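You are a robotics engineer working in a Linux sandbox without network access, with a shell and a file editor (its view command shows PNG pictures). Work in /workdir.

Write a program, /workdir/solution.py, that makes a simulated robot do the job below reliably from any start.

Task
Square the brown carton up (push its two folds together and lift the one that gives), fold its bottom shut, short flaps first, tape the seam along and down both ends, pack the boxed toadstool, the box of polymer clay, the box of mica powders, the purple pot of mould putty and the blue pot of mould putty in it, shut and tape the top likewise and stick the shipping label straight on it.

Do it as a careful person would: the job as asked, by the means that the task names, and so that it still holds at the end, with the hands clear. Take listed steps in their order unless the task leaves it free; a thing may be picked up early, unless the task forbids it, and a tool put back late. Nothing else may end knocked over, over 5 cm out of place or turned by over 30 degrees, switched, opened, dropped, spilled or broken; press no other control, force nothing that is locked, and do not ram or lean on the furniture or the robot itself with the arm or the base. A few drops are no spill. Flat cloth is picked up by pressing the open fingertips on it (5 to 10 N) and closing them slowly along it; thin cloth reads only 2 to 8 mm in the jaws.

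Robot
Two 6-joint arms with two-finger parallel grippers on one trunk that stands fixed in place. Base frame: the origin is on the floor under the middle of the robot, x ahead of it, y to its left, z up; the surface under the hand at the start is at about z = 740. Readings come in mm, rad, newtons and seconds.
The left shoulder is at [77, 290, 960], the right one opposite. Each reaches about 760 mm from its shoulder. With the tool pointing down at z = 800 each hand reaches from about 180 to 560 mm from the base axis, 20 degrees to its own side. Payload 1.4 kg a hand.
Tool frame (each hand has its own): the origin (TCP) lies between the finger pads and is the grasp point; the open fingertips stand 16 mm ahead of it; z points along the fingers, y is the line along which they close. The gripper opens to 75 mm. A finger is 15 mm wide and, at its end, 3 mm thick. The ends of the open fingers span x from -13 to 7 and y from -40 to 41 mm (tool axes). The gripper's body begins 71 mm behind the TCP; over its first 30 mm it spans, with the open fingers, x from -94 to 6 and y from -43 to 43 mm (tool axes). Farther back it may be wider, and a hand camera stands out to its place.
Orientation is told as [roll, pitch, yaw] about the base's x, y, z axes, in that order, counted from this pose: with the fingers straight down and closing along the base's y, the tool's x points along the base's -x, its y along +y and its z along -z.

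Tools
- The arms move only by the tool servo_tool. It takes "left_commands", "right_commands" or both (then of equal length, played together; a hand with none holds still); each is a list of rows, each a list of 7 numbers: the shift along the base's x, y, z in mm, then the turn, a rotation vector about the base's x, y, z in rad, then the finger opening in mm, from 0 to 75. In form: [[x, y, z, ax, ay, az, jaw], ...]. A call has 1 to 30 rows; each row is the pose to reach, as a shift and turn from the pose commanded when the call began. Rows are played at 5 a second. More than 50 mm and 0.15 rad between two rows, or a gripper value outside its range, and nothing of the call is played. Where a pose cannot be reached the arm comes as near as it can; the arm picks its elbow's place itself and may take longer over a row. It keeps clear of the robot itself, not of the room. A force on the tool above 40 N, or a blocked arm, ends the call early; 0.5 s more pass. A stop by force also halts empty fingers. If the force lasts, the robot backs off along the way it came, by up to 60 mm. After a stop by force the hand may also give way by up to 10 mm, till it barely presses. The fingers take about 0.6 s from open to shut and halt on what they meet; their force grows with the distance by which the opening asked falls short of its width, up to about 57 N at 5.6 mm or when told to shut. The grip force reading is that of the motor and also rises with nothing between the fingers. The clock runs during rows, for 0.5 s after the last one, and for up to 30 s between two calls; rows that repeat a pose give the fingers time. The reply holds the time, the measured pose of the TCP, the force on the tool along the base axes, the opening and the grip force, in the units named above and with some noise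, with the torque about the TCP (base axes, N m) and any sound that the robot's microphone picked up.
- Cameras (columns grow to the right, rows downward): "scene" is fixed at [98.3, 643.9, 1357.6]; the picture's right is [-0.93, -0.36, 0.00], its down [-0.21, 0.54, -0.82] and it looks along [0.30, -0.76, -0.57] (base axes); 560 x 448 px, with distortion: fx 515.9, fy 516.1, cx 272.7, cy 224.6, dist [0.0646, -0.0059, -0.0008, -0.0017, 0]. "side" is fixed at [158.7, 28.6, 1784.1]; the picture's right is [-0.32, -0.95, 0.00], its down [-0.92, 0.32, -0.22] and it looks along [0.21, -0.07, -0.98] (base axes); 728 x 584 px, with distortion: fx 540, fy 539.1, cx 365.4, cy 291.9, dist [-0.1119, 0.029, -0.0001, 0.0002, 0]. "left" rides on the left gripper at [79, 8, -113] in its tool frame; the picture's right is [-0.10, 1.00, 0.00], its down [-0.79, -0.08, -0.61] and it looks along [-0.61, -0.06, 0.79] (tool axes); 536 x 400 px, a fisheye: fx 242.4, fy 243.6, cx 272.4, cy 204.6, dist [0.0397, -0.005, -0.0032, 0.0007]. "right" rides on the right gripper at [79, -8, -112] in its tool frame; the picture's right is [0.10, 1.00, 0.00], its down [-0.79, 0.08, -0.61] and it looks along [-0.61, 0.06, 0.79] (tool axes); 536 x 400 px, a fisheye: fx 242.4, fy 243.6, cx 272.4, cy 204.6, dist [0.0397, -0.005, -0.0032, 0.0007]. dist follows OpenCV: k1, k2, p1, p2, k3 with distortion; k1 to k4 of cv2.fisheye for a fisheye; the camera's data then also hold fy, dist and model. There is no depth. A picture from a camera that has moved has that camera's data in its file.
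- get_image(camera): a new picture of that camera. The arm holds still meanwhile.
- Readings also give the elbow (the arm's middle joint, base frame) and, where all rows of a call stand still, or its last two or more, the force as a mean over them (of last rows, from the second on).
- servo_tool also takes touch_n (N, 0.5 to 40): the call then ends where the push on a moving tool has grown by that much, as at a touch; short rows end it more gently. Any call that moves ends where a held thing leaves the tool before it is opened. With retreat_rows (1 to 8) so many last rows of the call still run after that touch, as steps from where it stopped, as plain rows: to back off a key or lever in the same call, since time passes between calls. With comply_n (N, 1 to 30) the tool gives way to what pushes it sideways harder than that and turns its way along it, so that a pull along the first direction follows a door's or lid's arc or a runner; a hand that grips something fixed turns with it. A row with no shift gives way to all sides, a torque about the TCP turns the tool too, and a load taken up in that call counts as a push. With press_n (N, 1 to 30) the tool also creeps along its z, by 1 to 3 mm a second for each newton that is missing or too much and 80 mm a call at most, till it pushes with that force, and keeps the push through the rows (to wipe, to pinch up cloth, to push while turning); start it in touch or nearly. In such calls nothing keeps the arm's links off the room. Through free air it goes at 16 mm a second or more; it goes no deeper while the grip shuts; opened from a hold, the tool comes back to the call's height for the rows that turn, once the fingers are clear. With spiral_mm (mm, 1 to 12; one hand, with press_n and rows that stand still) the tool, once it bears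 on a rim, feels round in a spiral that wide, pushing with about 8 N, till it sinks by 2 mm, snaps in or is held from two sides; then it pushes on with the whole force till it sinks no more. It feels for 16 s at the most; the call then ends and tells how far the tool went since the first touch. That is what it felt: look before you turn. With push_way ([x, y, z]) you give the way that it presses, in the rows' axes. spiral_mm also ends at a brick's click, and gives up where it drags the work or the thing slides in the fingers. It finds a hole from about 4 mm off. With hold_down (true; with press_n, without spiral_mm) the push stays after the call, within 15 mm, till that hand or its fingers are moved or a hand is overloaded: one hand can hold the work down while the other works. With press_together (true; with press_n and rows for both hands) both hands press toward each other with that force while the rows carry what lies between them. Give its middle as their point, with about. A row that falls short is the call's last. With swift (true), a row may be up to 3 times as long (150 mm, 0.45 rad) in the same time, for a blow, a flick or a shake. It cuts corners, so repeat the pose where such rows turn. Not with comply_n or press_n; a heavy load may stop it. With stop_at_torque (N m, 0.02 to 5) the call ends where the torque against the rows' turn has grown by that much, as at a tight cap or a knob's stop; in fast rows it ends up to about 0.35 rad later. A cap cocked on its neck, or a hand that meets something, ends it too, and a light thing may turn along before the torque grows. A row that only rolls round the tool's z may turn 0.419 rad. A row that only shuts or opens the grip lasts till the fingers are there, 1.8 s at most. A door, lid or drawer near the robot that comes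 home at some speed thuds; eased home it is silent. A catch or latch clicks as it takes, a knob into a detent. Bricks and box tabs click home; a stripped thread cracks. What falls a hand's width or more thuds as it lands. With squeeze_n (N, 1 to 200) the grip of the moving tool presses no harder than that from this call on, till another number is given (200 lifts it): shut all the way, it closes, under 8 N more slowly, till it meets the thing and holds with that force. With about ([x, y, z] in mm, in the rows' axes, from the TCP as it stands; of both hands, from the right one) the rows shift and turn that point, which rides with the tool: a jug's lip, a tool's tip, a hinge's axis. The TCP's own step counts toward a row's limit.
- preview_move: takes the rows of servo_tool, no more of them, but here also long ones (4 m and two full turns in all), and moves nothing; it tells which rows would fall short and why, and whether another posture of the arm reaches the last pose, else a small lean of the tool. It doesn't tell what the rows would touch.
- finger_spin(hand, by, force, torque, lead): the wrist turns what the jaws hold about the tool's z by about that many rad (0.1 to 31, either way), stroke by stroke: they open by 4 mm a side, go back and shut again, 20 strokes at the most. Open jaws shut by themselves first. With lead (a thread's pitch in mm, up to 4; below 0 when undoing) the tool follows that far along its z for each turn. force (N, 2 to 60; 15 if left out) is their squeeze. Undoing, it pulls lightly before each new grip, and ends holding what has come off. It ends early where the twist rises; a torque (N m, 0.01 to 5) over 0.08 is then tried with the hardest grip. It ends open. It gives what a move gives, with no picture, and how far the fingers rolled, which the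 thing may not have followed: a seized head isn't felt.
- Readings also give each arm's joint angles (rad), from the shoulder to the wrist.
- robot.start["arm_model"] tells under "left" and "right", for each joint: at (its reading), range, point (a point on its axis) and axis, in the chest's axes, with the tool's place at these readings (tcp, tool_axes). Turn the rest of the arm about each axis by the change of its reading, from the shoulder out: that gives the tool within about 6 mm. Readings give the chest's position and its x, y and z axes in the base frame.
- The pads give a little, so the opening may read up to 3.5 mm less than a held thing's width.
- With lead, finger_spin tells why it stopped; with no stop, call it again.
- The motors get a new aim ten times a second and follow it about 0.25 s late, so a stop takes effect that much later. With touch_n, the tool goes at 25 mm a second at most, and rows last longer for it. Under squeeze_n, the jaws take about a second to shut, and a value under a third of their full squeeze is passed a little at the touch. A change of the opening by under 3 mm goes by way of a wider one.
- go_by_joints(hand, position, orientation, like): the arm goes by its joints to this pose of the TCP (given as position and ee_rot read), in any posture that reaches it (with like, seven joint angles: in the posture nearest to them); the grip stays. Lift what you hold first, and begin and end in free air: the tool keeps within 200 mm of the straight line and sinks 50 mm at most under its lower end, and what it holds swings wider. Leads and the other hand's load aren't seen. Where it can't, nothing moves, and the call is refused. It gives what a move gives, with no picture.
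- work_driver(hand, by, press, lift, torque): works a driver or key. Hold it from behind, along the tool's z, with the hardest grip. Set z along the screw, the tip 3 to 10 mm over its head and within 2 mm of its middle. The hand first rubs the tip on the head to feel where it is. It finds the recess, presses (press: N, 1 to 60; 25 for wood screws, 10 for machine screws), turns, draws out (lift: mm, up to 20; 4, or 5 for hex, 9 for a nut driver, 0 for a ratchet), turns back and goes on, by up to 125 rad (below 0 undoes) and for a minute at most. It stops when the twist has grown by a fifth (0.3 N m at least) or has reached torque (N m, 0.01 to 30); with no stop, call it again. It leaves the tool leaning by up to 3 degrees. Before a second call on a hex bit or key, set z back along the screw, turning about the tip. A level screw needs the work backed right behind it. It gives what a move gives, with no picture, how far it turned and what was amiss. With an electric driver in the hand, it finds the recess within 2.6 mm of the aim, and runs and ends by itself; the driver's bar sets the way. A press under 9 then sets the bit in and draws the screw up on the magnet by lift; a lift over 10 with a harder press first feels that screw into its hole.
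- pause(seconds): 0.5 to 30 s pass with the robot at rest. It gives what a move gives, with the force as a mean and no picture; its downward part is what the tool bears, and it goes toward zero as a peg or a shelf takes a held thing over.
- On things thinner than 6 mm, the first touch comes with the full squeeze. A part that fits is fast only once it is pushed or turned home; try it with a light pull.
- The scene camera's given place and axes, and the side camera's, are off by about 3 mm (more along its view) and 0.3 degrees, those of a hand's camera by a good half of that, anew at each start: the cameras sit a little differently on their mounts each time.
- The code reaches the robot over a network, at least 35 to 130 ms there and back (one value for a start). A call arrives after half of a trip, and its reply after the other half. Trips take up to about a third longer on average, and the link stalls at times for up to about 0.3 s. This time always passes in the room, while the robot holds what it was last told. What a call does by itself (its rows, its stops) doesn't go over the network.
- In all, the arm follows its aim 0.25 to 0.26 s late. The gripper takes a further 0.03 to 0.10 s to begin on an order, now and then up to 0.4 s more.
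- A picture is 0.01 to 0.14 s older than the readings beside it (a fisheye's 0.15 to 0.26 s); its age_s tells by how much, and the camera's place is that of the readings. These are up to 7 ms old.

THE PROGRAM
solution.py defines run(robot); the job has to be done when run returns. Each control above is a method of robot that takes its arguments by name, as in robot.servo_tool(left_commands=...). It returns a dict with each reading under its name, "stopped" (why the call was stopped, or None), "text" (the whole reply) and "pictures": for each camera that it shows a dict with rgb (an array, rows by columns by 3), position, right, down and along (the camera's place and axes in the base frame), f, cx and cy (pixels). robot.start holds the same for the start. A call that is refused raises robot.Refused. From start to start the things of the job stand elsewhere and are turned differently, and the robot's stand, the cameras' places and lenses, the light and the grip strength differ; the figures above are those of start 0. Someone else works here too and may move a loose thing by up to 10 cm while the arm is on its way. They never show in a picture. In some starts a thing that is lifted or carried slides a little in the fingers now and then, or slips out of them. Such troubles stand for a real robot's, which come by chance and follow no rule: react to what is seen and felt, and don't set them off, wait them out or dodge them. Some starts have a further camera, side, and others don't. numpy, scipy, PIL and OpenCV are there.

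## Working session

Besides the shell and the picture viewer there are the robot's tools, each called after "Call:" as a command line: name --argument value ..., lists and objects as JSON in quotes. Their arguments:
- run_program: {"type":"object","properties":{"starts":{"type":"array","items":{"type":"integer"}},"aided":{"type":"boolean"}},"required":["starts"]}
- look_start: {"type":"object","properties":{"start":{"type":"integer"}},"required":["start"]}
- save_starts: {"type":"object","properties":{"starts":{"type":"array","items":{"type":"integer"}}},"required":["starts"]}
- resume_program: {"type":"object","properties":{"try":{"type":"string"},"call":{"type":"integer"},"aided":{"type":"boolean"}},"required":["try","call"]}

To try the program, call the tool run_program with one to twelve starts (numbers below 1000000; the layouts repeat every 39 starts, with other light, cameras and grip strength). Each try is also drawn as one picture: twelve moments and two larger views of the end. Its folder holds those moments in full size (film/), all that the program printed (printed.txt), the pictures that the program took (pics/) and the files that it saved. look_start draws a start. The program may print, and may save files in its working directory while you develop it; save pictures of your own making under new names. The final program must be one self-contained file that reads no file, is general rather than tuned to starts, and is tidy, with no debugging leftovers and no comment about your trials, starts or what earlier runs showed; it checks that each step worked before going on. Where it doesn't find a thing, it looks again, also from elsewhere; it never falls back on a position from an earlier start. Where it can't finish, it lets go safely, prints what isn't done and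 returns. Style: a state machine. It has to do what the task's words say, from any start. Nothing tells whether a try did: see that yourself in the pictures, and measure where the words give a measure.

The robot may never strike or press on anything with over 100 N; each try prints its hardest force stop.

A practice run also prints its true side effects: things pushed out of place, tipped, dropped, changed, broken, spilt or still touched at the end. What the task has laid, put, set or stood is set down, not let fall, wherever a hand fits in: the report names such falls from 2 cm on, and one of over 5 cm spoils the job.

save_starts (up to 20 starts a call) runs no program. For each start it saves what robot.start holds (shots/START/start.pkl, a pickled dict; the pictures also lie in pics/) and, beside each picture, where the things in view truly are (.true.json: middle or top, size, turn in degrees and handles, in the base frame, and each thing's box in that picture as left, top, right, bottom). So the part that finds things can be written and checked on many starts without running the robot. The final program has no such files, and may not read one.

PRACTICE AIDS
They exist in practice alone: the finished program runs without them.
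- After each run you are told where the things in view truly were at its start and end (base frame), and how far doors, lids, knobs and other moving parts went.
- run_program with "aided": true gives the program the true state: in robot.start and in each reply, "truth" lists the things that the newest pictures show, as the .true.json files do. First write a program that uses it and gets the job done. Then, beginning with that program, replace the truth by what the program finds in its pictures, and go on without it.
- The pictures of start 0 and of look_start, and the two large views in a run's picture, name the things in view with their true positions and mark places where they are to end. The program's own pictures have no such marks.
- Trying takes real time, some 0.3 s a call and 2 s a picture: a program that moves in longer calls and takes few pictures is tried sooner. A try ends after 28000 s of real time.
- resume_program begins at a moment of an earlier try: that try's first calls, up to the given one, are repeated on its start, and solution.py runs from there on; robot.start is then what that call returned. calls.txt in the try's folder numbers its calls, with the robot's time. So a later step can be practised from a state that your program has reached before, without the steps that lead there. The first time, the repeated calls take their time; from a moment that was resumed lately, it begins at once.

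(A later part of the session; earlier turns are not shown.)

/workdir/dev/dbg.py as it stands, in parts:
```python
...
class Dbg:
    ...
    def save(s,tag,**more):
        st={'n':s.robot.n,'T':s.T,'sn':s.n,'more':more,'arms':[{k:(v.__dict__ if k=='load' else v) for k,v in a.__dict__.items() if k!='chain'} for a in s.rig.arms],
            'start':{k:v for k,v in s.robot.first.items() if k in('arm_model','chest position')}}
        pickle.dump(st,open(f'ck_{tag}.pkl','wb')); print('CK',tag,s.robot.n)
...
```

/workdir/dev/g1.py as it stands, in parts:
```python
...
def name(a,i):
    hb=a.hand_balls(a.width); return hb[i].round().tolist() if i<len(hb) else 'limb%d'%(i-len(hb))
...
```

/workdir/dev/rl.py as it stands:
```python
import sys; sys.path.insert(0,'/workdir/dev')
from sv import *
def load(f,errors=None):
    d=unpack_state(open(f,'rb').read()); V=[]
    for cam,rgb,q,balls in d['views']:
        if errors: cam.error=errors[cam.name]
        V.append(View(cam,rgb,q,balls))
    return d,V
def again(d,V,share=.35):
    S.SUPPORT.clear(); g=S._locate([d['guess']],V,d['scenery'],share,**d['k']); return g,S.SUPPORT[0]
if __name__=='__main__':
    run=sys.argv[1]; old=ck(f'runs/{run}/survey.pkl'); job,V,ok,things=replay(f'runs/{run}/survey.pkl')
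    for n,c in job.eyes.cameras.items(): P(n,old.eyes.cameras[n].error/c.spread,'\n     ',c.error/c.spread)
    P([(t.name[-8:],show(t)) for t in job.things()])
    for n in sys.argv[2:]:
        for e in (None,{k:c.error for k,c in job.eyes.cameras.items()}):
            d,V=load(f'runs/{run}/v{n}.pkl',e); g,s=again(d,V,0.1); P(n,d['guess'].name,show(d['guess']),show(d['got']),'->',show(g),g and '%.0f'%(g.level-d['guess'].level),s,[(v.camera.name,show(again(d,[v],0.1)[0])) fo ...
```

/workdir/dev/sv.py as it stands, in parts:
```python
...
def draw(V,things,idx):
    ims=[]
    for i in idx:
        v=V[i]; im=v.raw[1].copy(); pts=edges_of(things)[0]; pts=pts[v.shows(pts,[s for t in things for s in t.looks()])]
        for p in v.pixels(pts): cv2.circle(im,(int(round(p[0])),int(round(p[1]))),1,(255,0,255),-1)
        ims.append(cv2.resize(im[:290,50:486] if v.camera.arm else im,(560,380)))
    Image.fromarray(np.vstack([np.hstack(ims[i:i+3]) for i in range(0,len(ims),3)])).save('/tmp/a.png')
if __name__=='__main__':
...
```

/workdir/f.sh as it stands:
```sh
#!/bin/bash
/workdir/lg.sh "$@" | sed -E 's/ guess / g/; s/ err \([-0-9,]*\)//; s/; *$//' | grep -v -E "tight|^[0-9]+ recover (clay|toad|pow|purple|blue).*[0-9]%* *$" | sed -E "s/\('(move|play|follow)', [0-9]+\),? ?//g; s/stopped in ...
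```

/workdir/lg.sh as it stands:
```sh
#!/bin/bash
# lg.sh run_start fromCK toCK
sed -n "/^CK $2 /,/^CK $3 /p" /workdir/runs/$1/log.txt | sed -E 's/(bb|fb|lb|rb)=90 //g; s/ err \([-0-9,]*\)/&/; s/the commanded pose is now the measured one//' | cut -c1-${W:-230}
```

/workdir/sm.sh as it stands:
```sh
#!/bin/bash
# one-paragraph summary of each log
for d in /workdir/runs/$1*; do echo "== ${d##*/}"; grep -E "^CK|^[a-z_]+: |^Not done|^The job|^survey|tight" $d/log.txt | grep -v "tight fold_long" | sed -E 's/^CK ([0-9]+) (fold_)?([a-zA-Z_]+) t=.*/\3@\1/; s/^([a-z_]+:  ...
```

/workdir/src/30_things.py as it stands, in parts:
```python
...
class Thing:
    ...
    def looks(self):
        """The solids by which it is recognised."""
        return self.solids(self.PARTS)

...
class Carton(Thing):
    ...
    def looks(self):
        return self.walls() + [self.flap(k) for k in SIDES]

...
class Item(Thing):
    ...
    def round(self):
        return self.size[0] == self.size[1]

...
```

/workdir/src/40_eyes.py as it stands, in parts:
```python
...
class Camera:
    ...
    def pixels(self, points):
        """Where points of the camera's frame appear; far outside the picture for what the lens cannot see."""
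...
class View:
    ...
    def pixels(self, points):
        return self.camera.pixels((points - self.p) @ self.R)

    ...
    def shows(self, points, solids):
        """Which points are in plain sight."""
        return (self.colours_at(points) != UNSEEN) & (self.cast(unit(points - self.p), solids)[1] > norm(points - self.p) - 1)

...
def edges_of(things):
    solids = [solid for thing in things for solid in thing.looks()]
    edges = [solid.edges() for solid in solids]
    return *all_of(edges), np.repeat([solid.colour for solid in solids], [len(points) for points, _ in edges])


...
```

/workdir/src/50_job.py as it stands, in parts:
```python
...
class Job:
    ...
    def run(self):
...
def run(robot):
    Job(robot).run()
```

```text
truly, at the start (base frame, mm): brown carton middle [437.0, -100.0, 742.0], turned -87.0 degrees; boxed toadstool middle [449.0, 125.0, 761.0], turned -159.0 degrees; brown carton inside top [392.0, -103.0, 818.0], turned -87.0 degrees; box of polymer clay middle [515.0, 239.0, 757.0], turned 12.0 degrees; box of mica powders middle [568.0, 76.0, 756.0], turned 156.0 degrees; pot of mould putty middle [617.0, 219.0, 761.0], turned 30.0 degrees; pot of mould putty middle [408.0, 239.0, 761.0], turned 136.0 degrees; shipping label middle [735.0, -402.0, 815.0], turned -98.0 degrees; brown carton front bottom flap middle [348.0, -105.0, 742.0], turned to 0.0 degrees (shut 90.0, open 0.0); brown carton left bottom flap middle [350.0, -75.0, 748.0], turned to 0.0 degrees (shut 90.0, open 0.0); brown carton back bottom flap middle [356.0, -255.0, 751.0], turned to 0.0 degrees (shut 90.0, open 0.0); brown carton left wall middle [435.0, -70.0, 748.0], turned to 2.0 degrees (shut 90.0, open 0.0); brown carton back wall middle [445.0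, -250.0, 751.0], turned to 178.0 degrees (shut 90.0, open 0.0); brown carton left top flap middle [520.0, -66.0, 748.0], turned to 0.0 degrees (shut 90.0, open 0.0); brown carton front top flap middle [525.0, -95.0, 742.0], turned to 0.0 degrees (shut 90.0, open 0.0); brown carton back top flap middle [534.0, -245.0, 751.0], turned to 0.0 degrees (shut 90.0, open 0.0)
truly, at the end (base frame, mm): brown carton middle [539.0, -38.0, 792.0], turned -47.0 degrees; boxed toadstool middle [499.0, -158.0, 768.0], turned 127.0 degrees; brown carton inside top [482.0, -90.0, 748.0], turned -47.0 degrees; box of polymer clay middle [558.0, -113.0, 764.0], turned -48.0 degrees; box of mica powders middle [453.0, -94.0, 762.0], turned 134.0 degrees; pot of mould putty middle [404.0, 64.0, 761.0], turned -42.0 degrees; pot of mould putty middle [469.0, -26.0, 768.0], turned -139.0 degrees; shipping label middle [508.0, -70.0, 845.0], turned 42.0 degrees; brown carton right top flap middle [529.0, -143.0, 839.0], turned to 89.9 degrees (shut 90.0, open 0.0); brown carton back top flap middle [457.0, -120.0, 843.0], turned to 90.0 degrees (shut 90.0, open 0.0); brown carton front top flap middle [510.0, -64.0, 843.0], turned to 90.2 degrees (shut 90.0, open 0.0); brown carton left top flap middle [438.0, -41.0, 839.0], turned to 89.9 degrees (shut 90.0, open 0.0); brown carton right wall middle [556.0, -171.0, 792.0], turned to 88.1 degrees (shut 90.0, open 0.0); brown carton back wall middle [429.0, -146.0, 792.0], turned to 91.9 degrees (shut 90.0, open 0.0); brown carton left wall middle [411.0, -14.0, 792.0], turned to 88.1 degrees (shut 90.0, open 0.0); brown carton back bottom flap middle [457.0, -120.0, 742.0], turned to 90.0 degrees (shut 90.0, open 0.0)
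truly, parts that move: brown carton front bottom flap turns from 90 (shut) to 0 (open) degrees: 0 at the start, -2.8 to 90.3 on the way, 90 at the end; brown carton left bottom flap turns from 90 (shut) to 0 (open) degrees: 0 at the start, 0 to 153.9 on the way, 89.7 at the end; brown carton back bottom flap turns from 90 (shut) to 0 (open) degrees: 0 at the start, -20.4 to 90.3 on the way, 90 at the end; brown carton left wall turns from 90 (shut) to 0 (open) degrees: 2 at the start, 2 to 135 on the way, 88.1 at the end; brown carton back wall turns from 90 (shut) to 0 (open) degrees: 178 at the start, 45 to 178 on the way, 91.9 at the end; brown carton left top flap turns from 90 (shut) to 0 (open) degrees: 0 at the start, -3.2 to 130 on the way, 89.9 at the end; brown carton front top flap turns from 90 (shut) to 0 (open) degrees: 0 at the start, -21.2 to 90.3 on the way, 90.2 at the end; brown carton back top flap turns from 90 (shut) to 0 (open) degrees: 0 at the start, -7.6 to 90.3 on the way, 90 at the end
```

```bash
cd /workdir; ./sm.sh 091 | sed -E 's/survey \([^)]*\) - [0-9.]* (- )*//; s/ the commanded pose is now the measured one//g; s/\(the readings are from after the stop\);//g; s/\[\[[a-z_]*: (the )?/[[/g' | cut -c1-1150
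```

```text
== 091_start107
park_gun@74 [[stopped in row 10 (right hand): the held thing left the tool;]] recover@85 park_gun@110 square@132 stand_up@159 short@178 short@210 long@244 press@277 tape@285 turn_over@333 stand_up@356 flare@371 [[carton has moved]] recover@393 flare@440 pack@468 pack@499 pack@531 [[box of mica powders has moved]] recover@540 pack@586 pack@606 pack@640 pack@673 pack@694 short@728 short@755 long@784 press@813 tape@821 take_label@875 lay_label@891 smooth_label@910 return_gun@934 finish@948 None@950 The job is done. 

== 091_start112
park_gun@74 [[stopped in row 10 (right hand): the held thing left the tool;]] recover@85 park_gun@128 square@151 stand_up@176 short@193 short@221 long@248 press@276 tape@284 [[stopped in row 7 (right hand): the held thing left the tool;]] recover@300 park_gun@336 [[tape gun has moved]] recover@341 park_gun@374 [[tape gun has moved]] recover@379 park_gun@421 [[tape gun has moved]] recover@426 park_gun@471 [[tape gun has moved]] recover@476 park_gun@503 [[tape gun has moved]] recover@508 park_gun@564 [[tape gun has moved]] recover@571 park_gun@612 [[tape gun has moved]] recover@617 park_gun@662 None@675 Not done: shutting and taping the bott 

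== 091_start113
park_gun@74 square@94 stand_up@119 short@135 short@165 long@197 press@228 tape@236 tight tape 1916 left -0.02 turn_over@289 stand_up@313 flare@332 flare@357 pack@383 pack@412 pack@442 [[stopped in row 23 (right hand): the force on the tool passed its limit at 40 N ]] recover@449 pack@470 [[box of mica powders has moved]] recover@477 pack@499 pack@530 pack@565 short@599 short@628 long@655 press@685 [[long flaps do not lie flat]] recover@695 press@714 [[long flaps do not lie flat]] recover@724 press@743 [[long flaps do not lie flat]] recover@753 press@772 tape@782 take_label@833 lay_label@850 smooth_label@870 return_gun@898 finish@912 None@913 The job is done. 

== 091_start114
park_gun@73 square@93 stand_up@118 short@134 short@162 long@194 press@225 tape@235 turn_over@289 flare@310 [[carton has moved]] recover@327 place_carton@353 flare@372 [[carton has moved]] recover@389 place_carton@415 pack@434 pack@465 pack@497 pack@531 pack@564 short@595 short@623 long@652 press@680 tape@688 take_label@739 lay_label@751 smooth_label@771 return_gun@800 finish@814 None@815 The job is done. 

== 091_start78
right hand oout of reachapproached as far as the arm can: row 6 (row 6: the arm would meet the robot's body; short by 13.0 mm and 0.052 rad) park_gun@78 square@100 stand_up@127 short@148 short@175 long@202 press@232 tape@240 turn_over@293 stand_up@317 flare@334 pack@359 pack@388 [[boxed toadstool has moved]] recover@394 pack@424 pack@456 pack@478 pack@512 pack@543 short@577 short@604 long@631 press@660 tape@668 take_label@719 [[stopped in row 8 (right hand): the force on the tool passed its limit at 40 N ]] recover@736 take_label@755 [[label printer is not to be seen]] recover@775 take_label@793 [[label printer is not to be seen]] recover@813 take_label@831 [[label printer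 is not to be seen]] recover@851 take_label@869 [[label printer is not to be seen]] recover@889 take_label@907 [[label printer is not to be seen]] recover@927 take_label@945 [[label printer is not to be seen]] recover@965 take_label@983 [[label printer is not to be seen]] recover@1003 take_label@1021 [[label printer is not to be seen]] recover@1041 take_label@1059 None@1079 Not done: sticking the label on 

== 091_start79
park_gun@70 square@91 stand_up@118 short@135 short@163 long@190 press@220 tape@228 turn_over@278 flare@300 pack@331 pack@358 pack@389 pack@411 pack@446 pack@477 [[blue pot of mould putty has moved]] recover@483 pack@526 pack@548 short@582 short@614 long@642 press@673 tape@681 take_label@732 lay_label@745 smooth_label@765 return_gun@793 finish@807 None@811 The job is done. 

== 091_start82
park_gun@79 square@99 stand_up@123 short@139 short@167 short@200 long@228 press@258 tape@266 turn_over@318 stand_up@343 flare@363 pack@392 pack@425 pack@457 pack@481 pack@514 pack@545 pack@565 short@596 short@623 long@652 press@682 tape@690 take_label@741 lay_label@755 smooth_label@775 return_gun@803 finish@817 None@818 The job is done. 

== 091_start83
park_gun@72 square@92 stand_up@118 short@134 short@163 long@193 press@226 tape@234 place_carton@286 tape@301 turn_over@354 stand_up@377 flare@396 pack@425 pack@455 pack@485 pack@510 pack@544 pack@574 pack@596 short@628 short@657 long@684 press@713 [[long flaps do not lie flat]] recover@723 press@743 [[long flaps do not lie flat]] recover@753 press@772 [[long flaps do not lie flat]] recover@782 press@801 [[long flaps do not lie flat]] recover@811 press@830 [[long flaps do not lie flat]] recover@840 press@859 [[long flaps do not lie flat]] recover@869 press@888 [[long flaps do not lie flat]] recover@898 press@917 [[long flaps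 do not lie flat]] recover@927 press@946 [[long flaps do not lie flat]] recover@956 press@975 [[long flaps do not lie flat]] recover@985 press@1004 [[long flaps do not lie flat]] recover@1014 press@1033 [[long flaps do not lie flat]] recover@1043 press@1062 [[long flaps do not lie flat]] recover@1072 press@1091 None@1108 Not done: shutting and taping the top, 

== 091_start87
[[not everything is to be seen]] recover@75 survey@79 park_gun@153 square@173 stand_up@197 short@214 short@242 long@269 press@298 tape@306 tight tape 1916 left -0.00 turn_over@359 [[stopped in row 14 (left hand): the arm was blocked (hand on something outside);]] recover@373 stand_up@429 turn_over@445 stand_up@471 [[left hand has no hold of the flap]] recover@481 stand_up@504 [[left hand has no hold of the flap]] recover@511 stand_up@538 [[left hand has no hold of the flap]] recover@546 stand_up@573 [[left hand has no hold of the flap]] recover@580 stand_up@612 [[left hand has no hold of the flap]] recover@620 stand_up@652 [[left hand has no hold of the flap]] recover@658 stand_up@690 [[left hand has no hold of the flap]] recover@696 stand_up@728 None@748 Not done: packing the box of polymer c 

== 091_start89
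park_gun@75 square@96 stand_up@123 short@141 short@169 long@196 press@230 tape@240 turn_over@291 stand_up@315 flare@335 [[carton has moved]] recover@354 flare@374 [[carton has moved]] recover@392 pack@412 pack@442 pack@473 [[something is in the way of the box of mica powders]] recover@491 pack@524 pack@553 pack@583 pack@604 [[stopped in row 15 (right hand): the held thing left the tool;]] recover@618 short@642 short@669 long@696 press@725 tape@735 take_label@786 lay_label@803 smooth_label@822 return_gun@846 finish@860 None@862 The job is done. 

== 091_start90
park_gun@75 square@95 [[fold does not give]] recover@108 square@126 [[fold does not give]] recover@139 square@157 [[stopped in row 10 (left hand): the force on the tool passed its limit at 40 N ]] recover@172 square@190 [[fold does not give]] recover@203 square@238 stand_up@264 short@279 short@307 long@338 press@371 tape@379 turn_over@433 flare@450 pack@475 place_carton@505 pack@520 pack@549 pack@576 pack@605 pack@637 [[blue pot of mould putty has moved]] recover@644 pack@682 short@716 short@743 long@771 press@800 tape@808 take_label@861 lay_label@875 smooth_label@898 return_gun@926 finish@940 None@944 The job is done. 

== 091_start91
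park_gun@77 square@97 square@129 stand_up@155 short@171 short@198 long@225 press@255 tape@263 tight tape 1916 left -0.23 turn_over@316 stand_up@339 flare@358 flare@383 pack@404 pack@436 [[boxed toadstool has moved]] recover@440 pack@478 pack@509 pack@528 pack@562 pack@593 pack@613 [[blue pot of mould putty has moved]] recover@620 pack@658 short@692 short@723 long@752 press@783 tape@791 take_label@843 lay_label@860 [[label is not in the fingers]] recover@865 take_label@885 [[label printer is not to be seen]] recover@909 take_label@929 [[label printer is not to be seen]] recover@953 take_label@973 [[label printer is not to be seen]] recover@997 take_label@1017 [[label printer is not to be seen]] recover@1041 take_label@1061 [[label printer is not to be seen]] recover@1085 take_label@1105 [[label printer is not to be seen]] recover@1129 take_label@1149 [[label printer is not to be seen]] recover@1173 take_label@1193 [[label printer is not to be seen]] recover@1217 take_label@1237 None@1258 Not done: sticking the label on 
```

```bash
cd /workdir && ./f.sh 091_start78 719 775 | grep -v carton; ./f.sh 091_start91 843 865; cat > p.sh <<'E'
#!/bin/bash
# p.sh run cam from to : picture numbers
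ls /workdir/runs/$1/pics/*_$2.png | sed 's/.*\///; s/_.*//' | sort -n | awk -v a=$3 -v b=$4 '$1>=a && $1<=b' | tr '\n' ' '; echo
E
chmod +x p.sh; cat > dev/vw.py <<'E'
import sys; sys.path.insert(0,'/workdir/dev')
from rl import *
# vw.py run:n:cam[:g] ...  (g overlays the guess, f the fit)
ims=[]
for a in sys.argv[1:]:
    run,n,cam,*o=a.split(':'); d,V=load('runs/%s/v%03d.pkl'%(run.replace('_','_start'),int(n)))
    for v in V:
        if v.camera.name[0] not in cam or v.camera.name=='side': continue
        im=v.raw[1].copy(); t=o and d['guess' if o[0]=='g' else 'got']
        if t:
            pts=edges_of([t])[0]; pts=pts[v.shows(pts,[s for x in [t,*d['scenery']] for s in x.looks()])]
            for p in v.pixels(pts): cv2.circle(im,(int(round(p[0])),int(round(p[1]))),1,(255,0,255),-1)
        im=cv2.copyMakeBorder(im,0,448-im.shape[0],0,560-im.shape[1],0)[:420]; cv2.putText(im,a,(4,14),0,.45,(255,255,0)); ims.append(im)
c=min(3,len(ims)); ims+=[0*ims[0]]*(-len(ims)%c)
Image.fromarray(np.vstack([np.hstack(ims[i:i+c]) for i in range(0,len(ims),c)])).save('/tmp/a.png')
E
for d in runs/091_*; do echo "${d##*/} $(grep -E -A9 '^  label' $d/log.txt | grep -E '^  label|in hand|not in the' | sed -E 's/ +/ /g; s/\] \[.*/]/' | tr '\n' ' ' | cut -c1-170)"; done | grep label; sed -n '857,865p' runs/091_start91/calls.txt
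```

```text
CK 719 take_label t=1338
121 find printer (602,-339,-18) g(0,0,0,0) err - 298/313/0% 
  label -0.70 35 29 -1
122 confirm printer (603,-338,-18) g(0,-1,0,0) err - 163/174/0% 
take_label: stopped in row 8 (right hand): the force on the tool passed its limit at 40 N (the readings are from after the stop)
TROUBLE [('take_label', 2111), ] stopped in r the force on the tool passed its limit at 40 N (the readings are from after the stop)
123 trouble   l(0,0,0)w75 r(0,0,0)w0 
CK 736 recover t=1364
125 recover gun (390,-545,10) g(3,2,0,0) err - 76/117/0% 
CK 755 take_label t=1385
127 find printer - g- err NONE 121/314/6% 
128 find printer - g- err NONE 122/314/6% 66/323/0% 
129 find printer - g- err NONE 116/313/6% 
130 find printer - g- err NONE 116/313/6% 116/313/6% 
131 find printer - g- err NONE 116/322/5% 
132 find printer - g- err NONE 116/322/5% 115/322/5% 
133 find printer - g- err NONE 118/314/6% 
134 find printer - g- err NONE 118/314/6% 119/314/6% 
take_label: the label printer is not to be seen
TROUBLE [('take_label', 2095), ('find', 1474)] 
135 trouble   l(2,0,-3)w75 r(1,-2,-1)w75 
CK 775 recover t=1403
CK 843 take_label t=1545
148 find printer (711,-183,-29) g(0,0,0,0) err - 295/314/0% 
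  label -0.76 70 21 -1
149 confirm printer (710,-182,-30) g(1,-1,0,0) err - 146/162/0% 
150 peeled   l(1,1,-3)w75 r(-2,0,-3)w0 
CK 860 lay_label t=1582
151 see_load label - g- err NONE 8/69/12% 
lay_label: the label is not in the fingers
TROUBLE [('lay_label', 2125)] 
152 trouble   l(1,1,-3)w75 r(-2,-1,-2)w0 
CK 865 recover t=1588
091_start107  label 0.77 -35 25 1  in hand [1. 1.7 5.1] 
091_start113  label 0.79 -20 29 1  in hand [-3.1 -0.7 0.7] 
091_start114  label 1.00 40 21 -1  in hand [-1. 0.8 3.4] 
091_start78  label -0.70 35 29 -1 
091_start79  label 0.71 35 9 -1  in hand [-0.6 3.7 4.6] 
091_start82  label 0.78 -25 29 1  in hand [-0.7 2.6 1.1] 
091_start89  label 0.68 -35 9 1  in hand [-0.2 2. 3.5] 
091_start90  label 1.01 40 21 -1  in hand [-0.3 2.1 3.1] 
091_start91  label -0.76 70 21 -1 lay_label: the label is not in the fingers 
857 1576.3 s pause
858 1576.4 s get_image
859 1576.6 s get_image
860 1582.9 s servo_tool
861 1587.7 s servo_tool
862 1588.8 s pause
863 1588.9 s get_image
864 1589.1 s get_image
865 1589.2 s get_image
```

```bash
cd /workdir && ls src && wc -l src/* && grep -n "    def \|^def \|^class " src/50_job.py
```

```text
10_geometry.py
20_arm.py
30_things.py
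40_eyes.py
50_job.py
   240 src/10_geometry.py
   316 src/20_arm.py
   287 src/30_things.py
   333 src/40_eyes.py
   985 src/50_job.py
  2161 total
12:def likeness(choices, R):
17:def firmness(choices):
22:def tour(start, postures, count):
33:def pushing(force):
38:def jaws(width):
43:def check_grip(arm, name, least, most):
48:class Job:
51:    def __init__(self, robot):
59:    def run(self):
76:    def undone(self):
86:    def first_time(self, mishap):
91:    def let_go(self):
111:    def back_off(self, arm):
120:    def recover(self):
134:    def give_up(self):
140:    def finish(self):
145:    def things(self, but=None):
150:    def note(self, thing):
162:    def packed(self):
165:    def around(self, but=None):
168:    def trunk(self, margin=0):
171:    def room(self, but=None):
175:    def obstacles(self):
178:    def choose(self, arm, points, choices, jaw, avoid=(), touched=(), others=None, turns=np.eye(3), liking=0, but=None):
188:    def go(self, arm, p, R, jaw, speed=220):
203:    def vantages(self, arm, target, nearest, farthest):
215:    def stand_back(self, *arms, target=None, swing=0):
227:    def sited(self, carton):
245:    def survey(self):
283:    def see(self, thing, views, share=0.5, guesses=()):
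288:    def find(self, thing):
300:    def confirm(self, thing, *arms):
310:    def inspect(self):
344:    def square(self):
372:        def fold(angle, moved, down):
390:    def lift_fold(self, flat, c, begin):
414:    def lifts(self, poses):
422:    def stand_up(self):
448:    def pinch_flap(self, arm, k):
462:    def push_flap(self, arm, k, steps):
481:    def fold_short_flap(self):
491:        def tip(angle):
514:    def fold_long_flaps(self):
522:        def pinch(angle, down=0.0):
542:        def tip(k, angle, gap=5):
557:    def hold_short_flaps(self):
568:    def plough_near_flap(self):
586:    def press_long_flaps(self):
611:    def take(self, arm, thing, p, R):
624:    def lay(self, arm, goal, p=None, R=None):
654:    def see_load(self, arm, *arms):
665:    def park_gun(self):
684:    def lay_gun(self, goal):
688:    def return_gun(self):
695:    def tape(self):
702:        def roller(along, up, ahead=0.0, down=0.0):
708:        def roll(*steps, speed=30):
715:        def passing(first, last):
759:    def convey(self, goal, *way):
780:    def place_carton(self):
786:    def turn_over(self):
795:    def flare_flaps(self):
815:    def plan_slots(self):
822:    def grips(self, arm, item, taking, but=None):
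839:    def transfer_plan(self, arm, takes, puts):
846:    def free_spots(self, item, arm):
861:    def way_in(self, item, slot):
880:    def pack(self):
894:    def label_goals(self):
900:    def label_hold(self, goal, others=None, lean=0.0):
908:    def rate_laying(self, goal, points, axes):
916:    def take_label(self):
940:    def lay_label(self):
964:    def smooth_label(self):
984:def run(robot):
```

```bash
cd /workdir && grep -n "    def \|^def \|^class " src/10_geometry.py src/20_arm.py src/30_things.py src/40_eyes.py | cut -d: -f2- | cut -c1-150; cp -r src old/src_v12
```

```text
19:class Trouble(Exception):
23:class Crowded(Trouble):
29:def vec(*values):
33:def norm(v):
37:def unit(v):
42:def sin(degrees):
46:def cos(degrees):
50:def bearing(v):
54:def rot(v):
59:def rotvec(R):
63:def turn(axis, degrees):
67:def about(axis, angle):
78:def tool_axes(z, y=None, x=None):
86:def closing_along(line, step=6):
96:class Chain:
103:    def __init__(self, start, side):
112:    def moved(self, error):
118:    def forward(self, q):
134:    def inverse(self, p, R):
151:    def slack(self, q):
156:class Block:
160:    def __init__(self, colour, centre, size, axes=LEVEL):
163:    def beyond(self, local):
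166:    def distance(self, points):
173:    def corners(self):
176:    def spans(self, origin, rays):
180:    def entry(self, origin, rays):
186:    def outline(self):
195:    def edges(self):
201:class Drum(Block):
204:    def beyond(self, local):
208:    def spans(self, origin, rays):
215:    def outline(self):
220:def all_of(sets):
225:def gaps(centres, radii, blocks):
234:def gaps_between(centres, radii, others, other_radii):
17:class Arm:
26:    def __init__(self, start, side):
37:    def read(self, reply):
45:    def rest_where_it_is(self):
50:    def calibrate(self, error):
56:    def torques(self, q, push):
65:    def true_angles(self):
68:    def pose(self, q=None):
73:    def lag(self):
76:    def steer(self, point):
80:    def steer_upper_tip(self, R, jaw):
84:    def carry(self, thing, point, axes):
89:    def held(self):
96:    def angles(self, p, R):
99:    def slack(self, q):
102:    def eased(self, p, R):
106:    def shortfall(self, p, R):
110:    def strain(self, q, push):
115:    def command(self, q, push):
123:    def hand_balls(self, jaw):
127:    def balls(self, q=None, jaw=None):
141:    def swept(self, poses):
145:    def room_wanted(self):
150:    def rate(self, points, axes, jaw, blocks, touched=(), others=None):
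169:    def route(self, goal, jaw, blocks, others):
174:        def gap(q):
180:        def cost(vias):
212:class Rig:
215:    def __init__(self, robot):
219:    def other(self, arm):
222:    def take(self, reply):
228:    def wait(self, seconds):
231:    def move(self, paths, speed=100, spin=0.5):
256:    def follow(self, arm, route, jaw, speed):
265:    def play(self, rows):
304:    def resync(self):
14:class Thing:
27:    def axes(self):
31:    def origin(self):
36:    def at(self, point):
39:    def close_to(self, other):
42:    def riding(self, before, after):
48:    def solids(self, parts):
52:    def looks(self):
56:    def blocks(self):
60:    def bulk(self):
64:    def postures(self):
69:class Table(Thing):
73:    def blocks(self):
76:    def margin(self, points):
81:    def bears(self, points):
85:class Leaflet(Thing):
90:class Printer(Thing):
95:    def blocks(self):
99:class Label(Thing):
106:class Carton(Thing):
117:    def middle(self):
122:    def up(self):
127:    def across(self):
131:    def frame(self):
136:    def side(self, k):
144:    def on_flap(self, k, angle, radius, gap=0.0):
151:    def walls(self):
156:    def body(self):
159:    def flap(self, k, angle=None):
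165:    def looks(self):
168:    def blocks(self):
171:    def bulk(self):
176:    def postures(self):
185:    def with_flap(self, k, angle):
188:    def flattened(self):
192:    def shut(self):
195:    def sheared(self, corner, held):
200:    def on_the_way(self, goal, count):
205:class Flat(Thing):
213:    def blocks(self):
216:    def postures(self):
219:    def flattened(self):
222:    def fold(self, corner):
226:    def opened(self, corner):
232:class Gun(Thing):
240:    def blocks(self):
245:class Item(Thing):
254:    def width(self):
258:    def balls(self):
262:    def round(self):
266:    def top(self):
269:    def looks(self):
275:    def postures(self):
11:def sample(image, pixels, outside=0):
17:class Camera:
20:    def __init__(self, name, picture, arm=None):
40:    def place(self, q, error):
49:    def pixels(self, points):
61:    def rays(self, pixels):
70:class View:
73:    def __init__(self, camera, rgb, q, balls):
94:    def settle(self):
97:    def pixels(self, points):
100:    def colours_at(self, points):
103:    def sway(self):
109:    def cast(self, rays, solids):
114:    def shows(self, points, solids):
118:    def contrast(self, points, tangents):
127:    def match(self, points, tangents, colours, solids, reach):
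137:        def expected(aside):
162:def search(thing, views, reach, turns, allowed=None):
187:def edges_of(things):
193:def fit(things, views, scenery=(), reaches=(10, 6, 3, 2), calibrate=False, **spreads):
205:    def changed(change):
240:def flap_angle(carton, k, views):
259:def tape_shows(carton, views):
270:def with_flaps_as_seen(carton, views, guess):
282:def locate(guesses, views, scenery=(), share=0.5, **spreads):
305:class Eyes:
308:    def __init__(self, rig):
313:    def look(self, *arms, fixed=True):
321:    def hidden(self, target, hands):
326:    def vantages(self, arm, target, nearest, farthest):
```

```bash
cd /workdir && sed -n 1,345p src/50_job.py
```

```text
# ---------------------------------------------------------------- the job

# How a hand holds an item: its lean (degrees) about the line of closing, and how far along the item from its middle.
HOLDS = np.array([(lean, shift) for lean in range(-15, 51, 5) for shift in (0, 0.15, 0.3)])
PLAIN_GRIP, TAPING_GRIP = turn(Y, -10) @ DOWN, turn(Y, -27) @ turn(Z, 180) @ DOWN
LABEL_DIP = 47
CREASE_HEIGHTS = [(3.5, 9), (3.5, 10.5), (3.5, 7.5), (5, 9)]
VISITS = {"inspect": 120, "recover": 30, "pack": 25, "fold_short_flap": 16, "press_long_flaps": 14, "survey": 3}
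Transfer = namedtuple("Transfer", "score arm take put")


def likeness(choices, R):
    """1 for the same orientation, 0 for a quarter turn away."""
    return (np.einsum("nij,ij->n", choices, R) - 1) / 2


def firmness(choices):
    """How well a hand can press down: best with the wrist right above the fingertips."""
    return -2 * norm((choices @ unit(Chain.WRIST - TIP))[:, :2])


def tour(start, postures, count):
    """So many postures that differ most from each other, in an order that makes a short way."""
    chosen = [start]
    for _ in range(count):
        chosen.append(postures[norm((postures[:, None] - chosen) / (postures.std(0) + 1e-6)).min(1).argmax()])
    q = chosen.pop(0)
    while chosen:
        q = chosen.pop(norm(chosen - q).argmin())
        yield q


def pushing(force):
    """A waypoint that only changes the push."""
    return None, None, None, force


def jaws(width):
    """Waypoints that give the fingers time to reach an opening."""
    return [(None, None, width)] * 5


def check_grip(arm, name, least, most):
    if not least <= arm.width <= most:
        raise Trouble(f"the {arm.side} hand has no hold of the {name}")


class Job:
    """The state machine. Each state is a method that returns the next one."""

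    def __init__(self, robot):
        self.rig = Rig(robot)
        self.left, self.right = self.rig.arms
        self.eyes = Eyes(self.rig)
        self.table = self.leaflet = self.printer = self.carton = self.gun = self.gun_home = self.label = None
        self.items, self.contents, self.doubted, self.slots, self.site = [], {}, {}, None, None
        self.parked, self.taped, self.smoothed, self.visits = False, set(), False, Counter()

    def run(self):
        state, berths = self.survey, Counter()
        while state:
            self.visits[state.__name__] += 1
            if self.visits[state.__name__] > VISITS.get(state.__name__, 9):
                state = self.give_up
            self.left.berth = self.right.berth = berths[state]
            try:
                state = state()
            except Exception as trouble:
                berths[state] += 12 * isinstance(trouble, Crowded)
                print(f"{state.__name__}: {trouble}")
                troubled(self, trouble)  # DEBUG
                state = self.recover
            state = stepped(self, state)  # DEBUG
        print("Not done: " + ", ".join(self.undone()) if self.undone() else "The job is done.")

    def undone(self):
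        steps = {"squaring the carton": isinstance(self.carton, Carton),
                 "shutting and taping the bottom": BOTTOM_UP in self.taped,
                 **{f"packing the {item.name}": item.name in self.contents for item in GOODS},
                 "shutting and taping the top": UPRIGHT in self.taped, "sticking the label on": self.smoothed,
                 "putting the tape gun back": not self.gun_home or self.gun.close_to(self.gun_home)}
        return [step for step, done in steps.items() if not done]

    # ------------------------------------------------------------ after a mishap

    def first_time(self, mishap):
        """Some mishaps are worth one new attempt, and are put up with after that."""
        self.visits[mishap] += 1
        return self.visits[mishap] == 1

    def let_go(self):
        """Ends all pushes, frees the hands, and puts back what they carry; only the label stays in the fingers."""
        self.rig.wait(0.5)
        for arm in self.rig.arms:
            arm.steer(PAD)
            arm.rest_where_it_is()
            if isinstance(arm.load.thing, (Gun, Item)) and arm.width < 8:
                held = arm.held()
                self.note(replace(arm.load.thing, x=held.x, y=held.y, heading=bearing(held.axes[:, 0])))
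                arm.load = Load()
        self.rig.move({arm: jaws(0 if arm.load.thing else min(75, arm.width + 10)) for arm in self.rig.arms})
        for arm in self.rig.arms:
            with suppress(Trouble):
                self.back_off(arm)
        self.rig.resync()
        for arm in self.rig.arms:
            if isinstance(arm.load.thing, (Gun, Item)):
                self.stand_back(self.rig.other(arm))
                self.lay(arm, arm.load.thing)

    def back_off(self, arm):
        """Moves a hand a little, the way that frees it best."""
        ways = unit(np.vstack([Z, -arm.R[:, 2], ANY_WAY[:80, 2] + 0.6 * Z]))
        q = arm.angles(arm.p + ways[:, None] * vec(10, 25, 50)[:, None], arm.R)
        centres, radii = arm.balls(q)
        gap = np.minimum(gaps(centres, radii, self.obstacles()), gaps_between(centres, radii, *self.rig.other(arm).balls()) - 30)
        score = np.minimum(gap, 15).sum(-1) + 300 * np.minimum(arm.slack(q), 0)
        self.rig.move({arm: [(arm.p + 50 * ways[score.sum(-1).argmax()],)]}, speed=50)

    def recover(self):
        """Lets go and finds everything anew."""
        self.let_go()
        if not self.slots:
            return self.survey
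        self.carton = self.find(self.carton)
        views = self.eyes.look(*self.rig.arms)
        for thing in (self.gun, *self.items):
            with suppress(Trouble):
                found = self.see(thing, views) or self.find(thing)
                self.parked = self.parked and (thing is not self.gun or found.close_to(thing))
                self.note(found)
        return self.inspect

    def give_up(self):
        for step in (self.let_go, self.return_gun, self.finish):
            with suppress(Exception):
                if self.slots:
                    step()

    def finish(self):
        self.stand_back(*self.rig.arms)

    # ------------------------------------------------------------ planning

    def things(self, but=None):
        """What stands on the table besides the carton."""
        absent = None, but, self.left.load.thing, self.right.load.thing
        return [thing for thing in (self.leaflet, self.printer, self.gun, *self.items) if thing not in absent]

    def note(self, thing):
        """Keeps in mind where the gun or an item is."""
        if isinstance(thing, Gun):
            self.gun = thing
            return
        self.items = [item for item in self.items if item.name != thing.name]
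        if self.carton.roll == UPRIGHT and gaps(thing.origin + 10 * Z, 0, self.carton.body()) < 0:
            self.contents[thing.name] = thing, self.carton
        else:
            self.items.append(thing)

    @property
    def packed(self):
        return [item.riding(carton, self.carton) for item, carton in self.contents.values()]

    def around(self, but=None):
        return [block for thing in self.things(but) for block in thing.blocks()]

    def trunk(self, margin=0):
        return [shape(DARK, centre, size + 2 * (margin + self.left.berth)) for shape, centre, size in TRUNK]

    def room(self, but=None):
        """What the arms keep clear of, the carton excepted."""
        return self.trunk() + (self.table.blocks() if self.slots else UNEXPLORED) + self.around(but)

    def obstacles(self):
        return self.room() + (self.carton.blocks() if self.carton else [])

    def choose(self, arm, points, choices, jaw, avoid=(), touched=(), others=None, turns=np.eye(3), liking=0, but=None):
        """The tool orientation that leaves most room along a stroke."""
        score = arm.rate(np.reshape(points, (-1, 3)), turns @ choices[:, None], jaw, self.room(but) + list(avoid),
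                         touched, others)
        best = (score + liking).argmax()
        rated(arm, score[best], choices[best], points, turns, jaw, self.room(but) + list(avoid), touched)  # DEBUG
        if score[best] < -5:
            raise Trouble(f"the {arm.side} hand finds no posture for its work")
        return choices[best]

    def go(self, arm, p, R, jaw, speed=220):
        """Takes a hand to a pose through free air; the other arm makes way if it has nothing to do."""
        other, blocks = self.rig.other(arm), self.obstacles()
        goal = arm.angles(p, arm.eased(p, R))
        if arm.slack(goal) < -0.08:
            raise Trouble(f"the {arm.side} hand cannot reach {p.round()}")
        route = arm.route(goal, max(jaw, arm.width), blocks, other.balls())
        if other.idle and (not route or gaps_between(*arm.balls(np.linspace(arm.aim, goal, 6)[1:]), *other.balls()).min() < 50):
            arm.idle = False
            self.go(other, *other.aside, 75)
            route = arm.route(goal, max(jaw, arm.width), blocks, other.balls())
        if not route:
            raise Trouble(f"the {arm.side} arm finds no free way")
        self.rig.follow(arm, route, jaw, speed)

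    def vantages(self, arm, target, nearest, farthest):
        """Poses of a hand that have room and show a point from above, and the camera's place for each."""
        arm.steer(TIP)
        points, eyes = self.eyes.vantages(arm, target, nearest, farthest)
        able = np.flatnonzero(unit(eyes - target)[:, 2] > 0.55)
        score = arm.rate(points[able, None], ANY_WAY[able, None], 75, self.obstacles(), (), self.rig.other(arm).balls())
        able = able[score > np.clip(0.7 * score.max(), 0, 0.4)]
        if not len(able):
            p, R = arm.aside
            return p[None], R[None], p[None]
        return points[able], ANY_WAY[able], eyes[able]

    def stand_back(self, *arms, target=None, swing=0):
        """Takes hands out of the way, to where their cameras see the carton or another thing."""
        target = np.round((target or self.carton).middle / 40 + 0.3 * Z) * 40
        for arm in sorted(arms, key=lambda arm: -arm.sign * arm.p[1]):
            points, axes, eyes = self.vantages(arm, target, 360, 460)
            cost = (norm(eyes - target - turn(Z, -arm.sign * swing) @ vec(-40, 290 * arm.sign, 290))
                    + 60 * norm(arm.angles(points, axes)[:, 4:] - (math.pi / 2, 0)) + self.eyes.hidden(target, eyes))
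            best = cost.argmin()
            if norm(arm.p - points[best]) > 1:
                self.go(arm, points[best], axes[best], 0 if arm.load.thing else 75)
            arm.idle = not arm.load.thing

    def sited(self, carton):
        """The standing carton at a free place that both arms reach, with its length toward the left shoulder."""
        x, y = np.mgrid[240:580:10, -340:40:10].reshape(2, -1)
        c = np.column_stack([x, y, np.full(x.shape, TABLE + 20)])
        to_left, to_right = ((arm.base - c) * vec(1, 1, 0) for arm in self.rig.arms)
        t = unit(to_left)
        a, b = np.mgrid[-1:1:7j, -1:1:7j].reshape(2, -1, 1, 1)
        outline = c + a * 110 * t + b * 92 * np.cross(t, Z)
        free = gaps(outline, 0, self.around() + (self.gun_home.blocks() if self.taped else [])).min(0)
        inside = self.table.margin(outline).min(0)
        cost = (np.hypot(norm(to_left) - 545, 0.5 * (norm(to_right) - 420))
                + 3 * np.maximum(35 - free, 0) + 10 * np.maximum(15 - free, 0) + 10 * np.maximum(12 - inside, 0))
        best = cost.argmin()
        self.site = replace(carton, x=x[best], y=y[best], heading=bearing(t[best]))
        return self.site

    # ------------------------------------------------------------ looking

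    def survey(self):
        """Finds everything, and learns from pictures in many postures where the hands truly are."""
        arms = self.rig.arms
        views = []
        for ahead, aside, lean in ((330, 250, 8), (300, 400, 28)):
            for arm in arms:
                self.go(arm, vec(ahead, arm.sign * aside - 60, 1010), turn(Y, -lean) @ DOWN, 75)
            views += self.eyes.look(*arms)
        table = search(Table(250, 280), views, 200, (0,))
        flat = search(Flat(420, -150, 90), views, 280, range(-30, 31, 4), lambda p: table.margin(p) > 60)
        self.leaflet = Leaflet(*table.at(vec(470, -260, 0))[:2], level=TABLE + 30)
        for arm in arms:
            home = arm.p, arm.R
            postures = arm.angles(*self.vantages(arm, flat.at(arm.sign * 110 * X), 240, 400)[:2])
            for q in tour(arm.aim, postures, 8):
                with suppress(Trouble):
                    self.go(arm, *arm.pose(q), 75, speed=300)
                views += self.eyes.look(arm, fixed=False)
            self.go(arm, *home, 75, speed=300)
        presurvey(self, views)  # DEBUG
        table, flat = fit([table, flat], views, reaches=(30, 20, 12, 6, 3), calibrate=True)[0]
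        things = [search(thing, views, reach, turns, table.bears) for thing, reach, turns in (
            (Leaflet(*table.at(vec(505, -260, 0))[:2]), 70, (0,)), (Printer(600, -350), 280, range(-60, 61, 6)),
            (Gun(420, -400), 280, range(-60, 61, 6)),
            *[(replace(item, x=480, y=100), 300, (0,) if item.round else range(0, 180, 10)) for item in GOODS])]
        (table, flat, *things), support = fit([table, flat, *things], views, reaches=(20, 12, 6, 3), calibrate=True)
        things = [locate([thing], views, [table, flat, *[other for other in things if other is not thing]], 0.3)
                  or isinstance(thing, Leaflet) and thing for thing in things]
        if not all(things) or support[:, 0].sum() < 0.5 * support[:, 1].sum():
            raise Trouble("not everything is to be seen")
        things = fit([table, flat, *things], views, reaches=(3, 2), calibrate=True)[0]
        for arm in arms:
            arm.calibrate(self.eyes.cameras[arm.side].error[6:])
        self.table, self.carton, self.leaflet, self.printer, self.gun, *self.items = things
        self.slots = self.plan_slots()
        surveyed(self, views, support)  # DEBUG
        return self.inspect

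    def see(self, thing, views, share=0.5, guesses=()):
        """Where a thing is, if the pictures show it about where it is expected."""
        scenery = [other for other in (self.table, self.carton, *self.things(), *self.packed) if other.name != thing.name]
        return locate([thing, *guesses], views, scenery, share)

    def find(self, thing):
        """Looks for a thing, from several places if need be."""
        for swing, reach, share in ((0, 170, 0.45), (35, 300, 0.42), (-25, 400, 0.38), (15, 400, 0.35)):
            self.stand_back(*self.rig.arms, target=thing, swing=swing)
            views = self.eyes.look(*self.rig.arms)
            found = self.see(thing, views, 0.58) or self.see(thing, views, share, [
                search(pose, views, reach, turns, self.table.bears) for pose, turns in thing.postures()])
            if found and norm(found.middle - thing.middle) < 45:
                return found
            thing = found or thing
        raise Trouble(f"the {thing.name} is not to be seen")

    def confirm(self, thing, *arms):
        """A last look at a thing before a hand touches it. If it is hard to see, it is searched for once and then trusted."""
        found, doubted = self.see(thing, self.eyes.look(*arms), 0.35), self.doubted.pop(thing.name, None)
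        if not found and doubted and doubted.close_to(thing):
            return thing
        if not found or not found.close_to(thing):
            self.doubted[thing.name] = thing
            raise Trouble(f"the {thing.name} has moved")
        return found

    def inspect(self):
        """Looks at the carton, and tells from its condition what comes next."""
        self.rig.squeeze = FULL_SQUEEZE
        if not self.parked and UPRIGHT not in self.taped:
            return self.park_gun
        carton = self.carton = self.find(self.carton)
        if carton.roll == LYING and carton.corner < 60:
            return self.square
        if carton.roll in (LYING, ON_ITS_BACK):
            return self.stand_up
        shift, angle = (45, 7) if carton.corner > 78 else (70, 22)
        astray = (norm(carton.origin - self.site.origin) > shift
                  or cos(carton.heading - bearing(self.left.base - carton.origin)) < cos(angle))
        if astray and carton.roll not in self.taped and self.visits["place_carton"] < 7:
            return self.place_carton
        if carton.roll == UPRIGHT and self.items:
            flared = self.packed or self.visits["flare_flaps"] > 1 or max(getattr(carton, k) for k in SIDES) < -3
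            return self.pack if flared else self.flare_flaps
        if min(carton.far, carton.near) < 76 and not self.label:
            if min(carton.far, carton.near) > 32:
                return self.press_long_flaps
            covered = min(carton.far, carton.near) > 25
            return self.fold_long_flaps if covered or min(carton.left, carton.right) > 63 else self.fold_short_flap
        self.carton = carton.shut()
        if carton.roll not in self.taped:
            return self.tape
        if carton.roll == BOTTOM_UP:
            return self.turn_over
        if not self.label:
            return self.lay_label if self.right.load.thing else self.take_label
        return self.return_gun if self.smoothed else self.smooth_label

    # ------------------------------------------------------------ the carton

    def square(self):
        """Raises the right fold while the left hand stops the other, and bends the walls past square so that they stay."""
```

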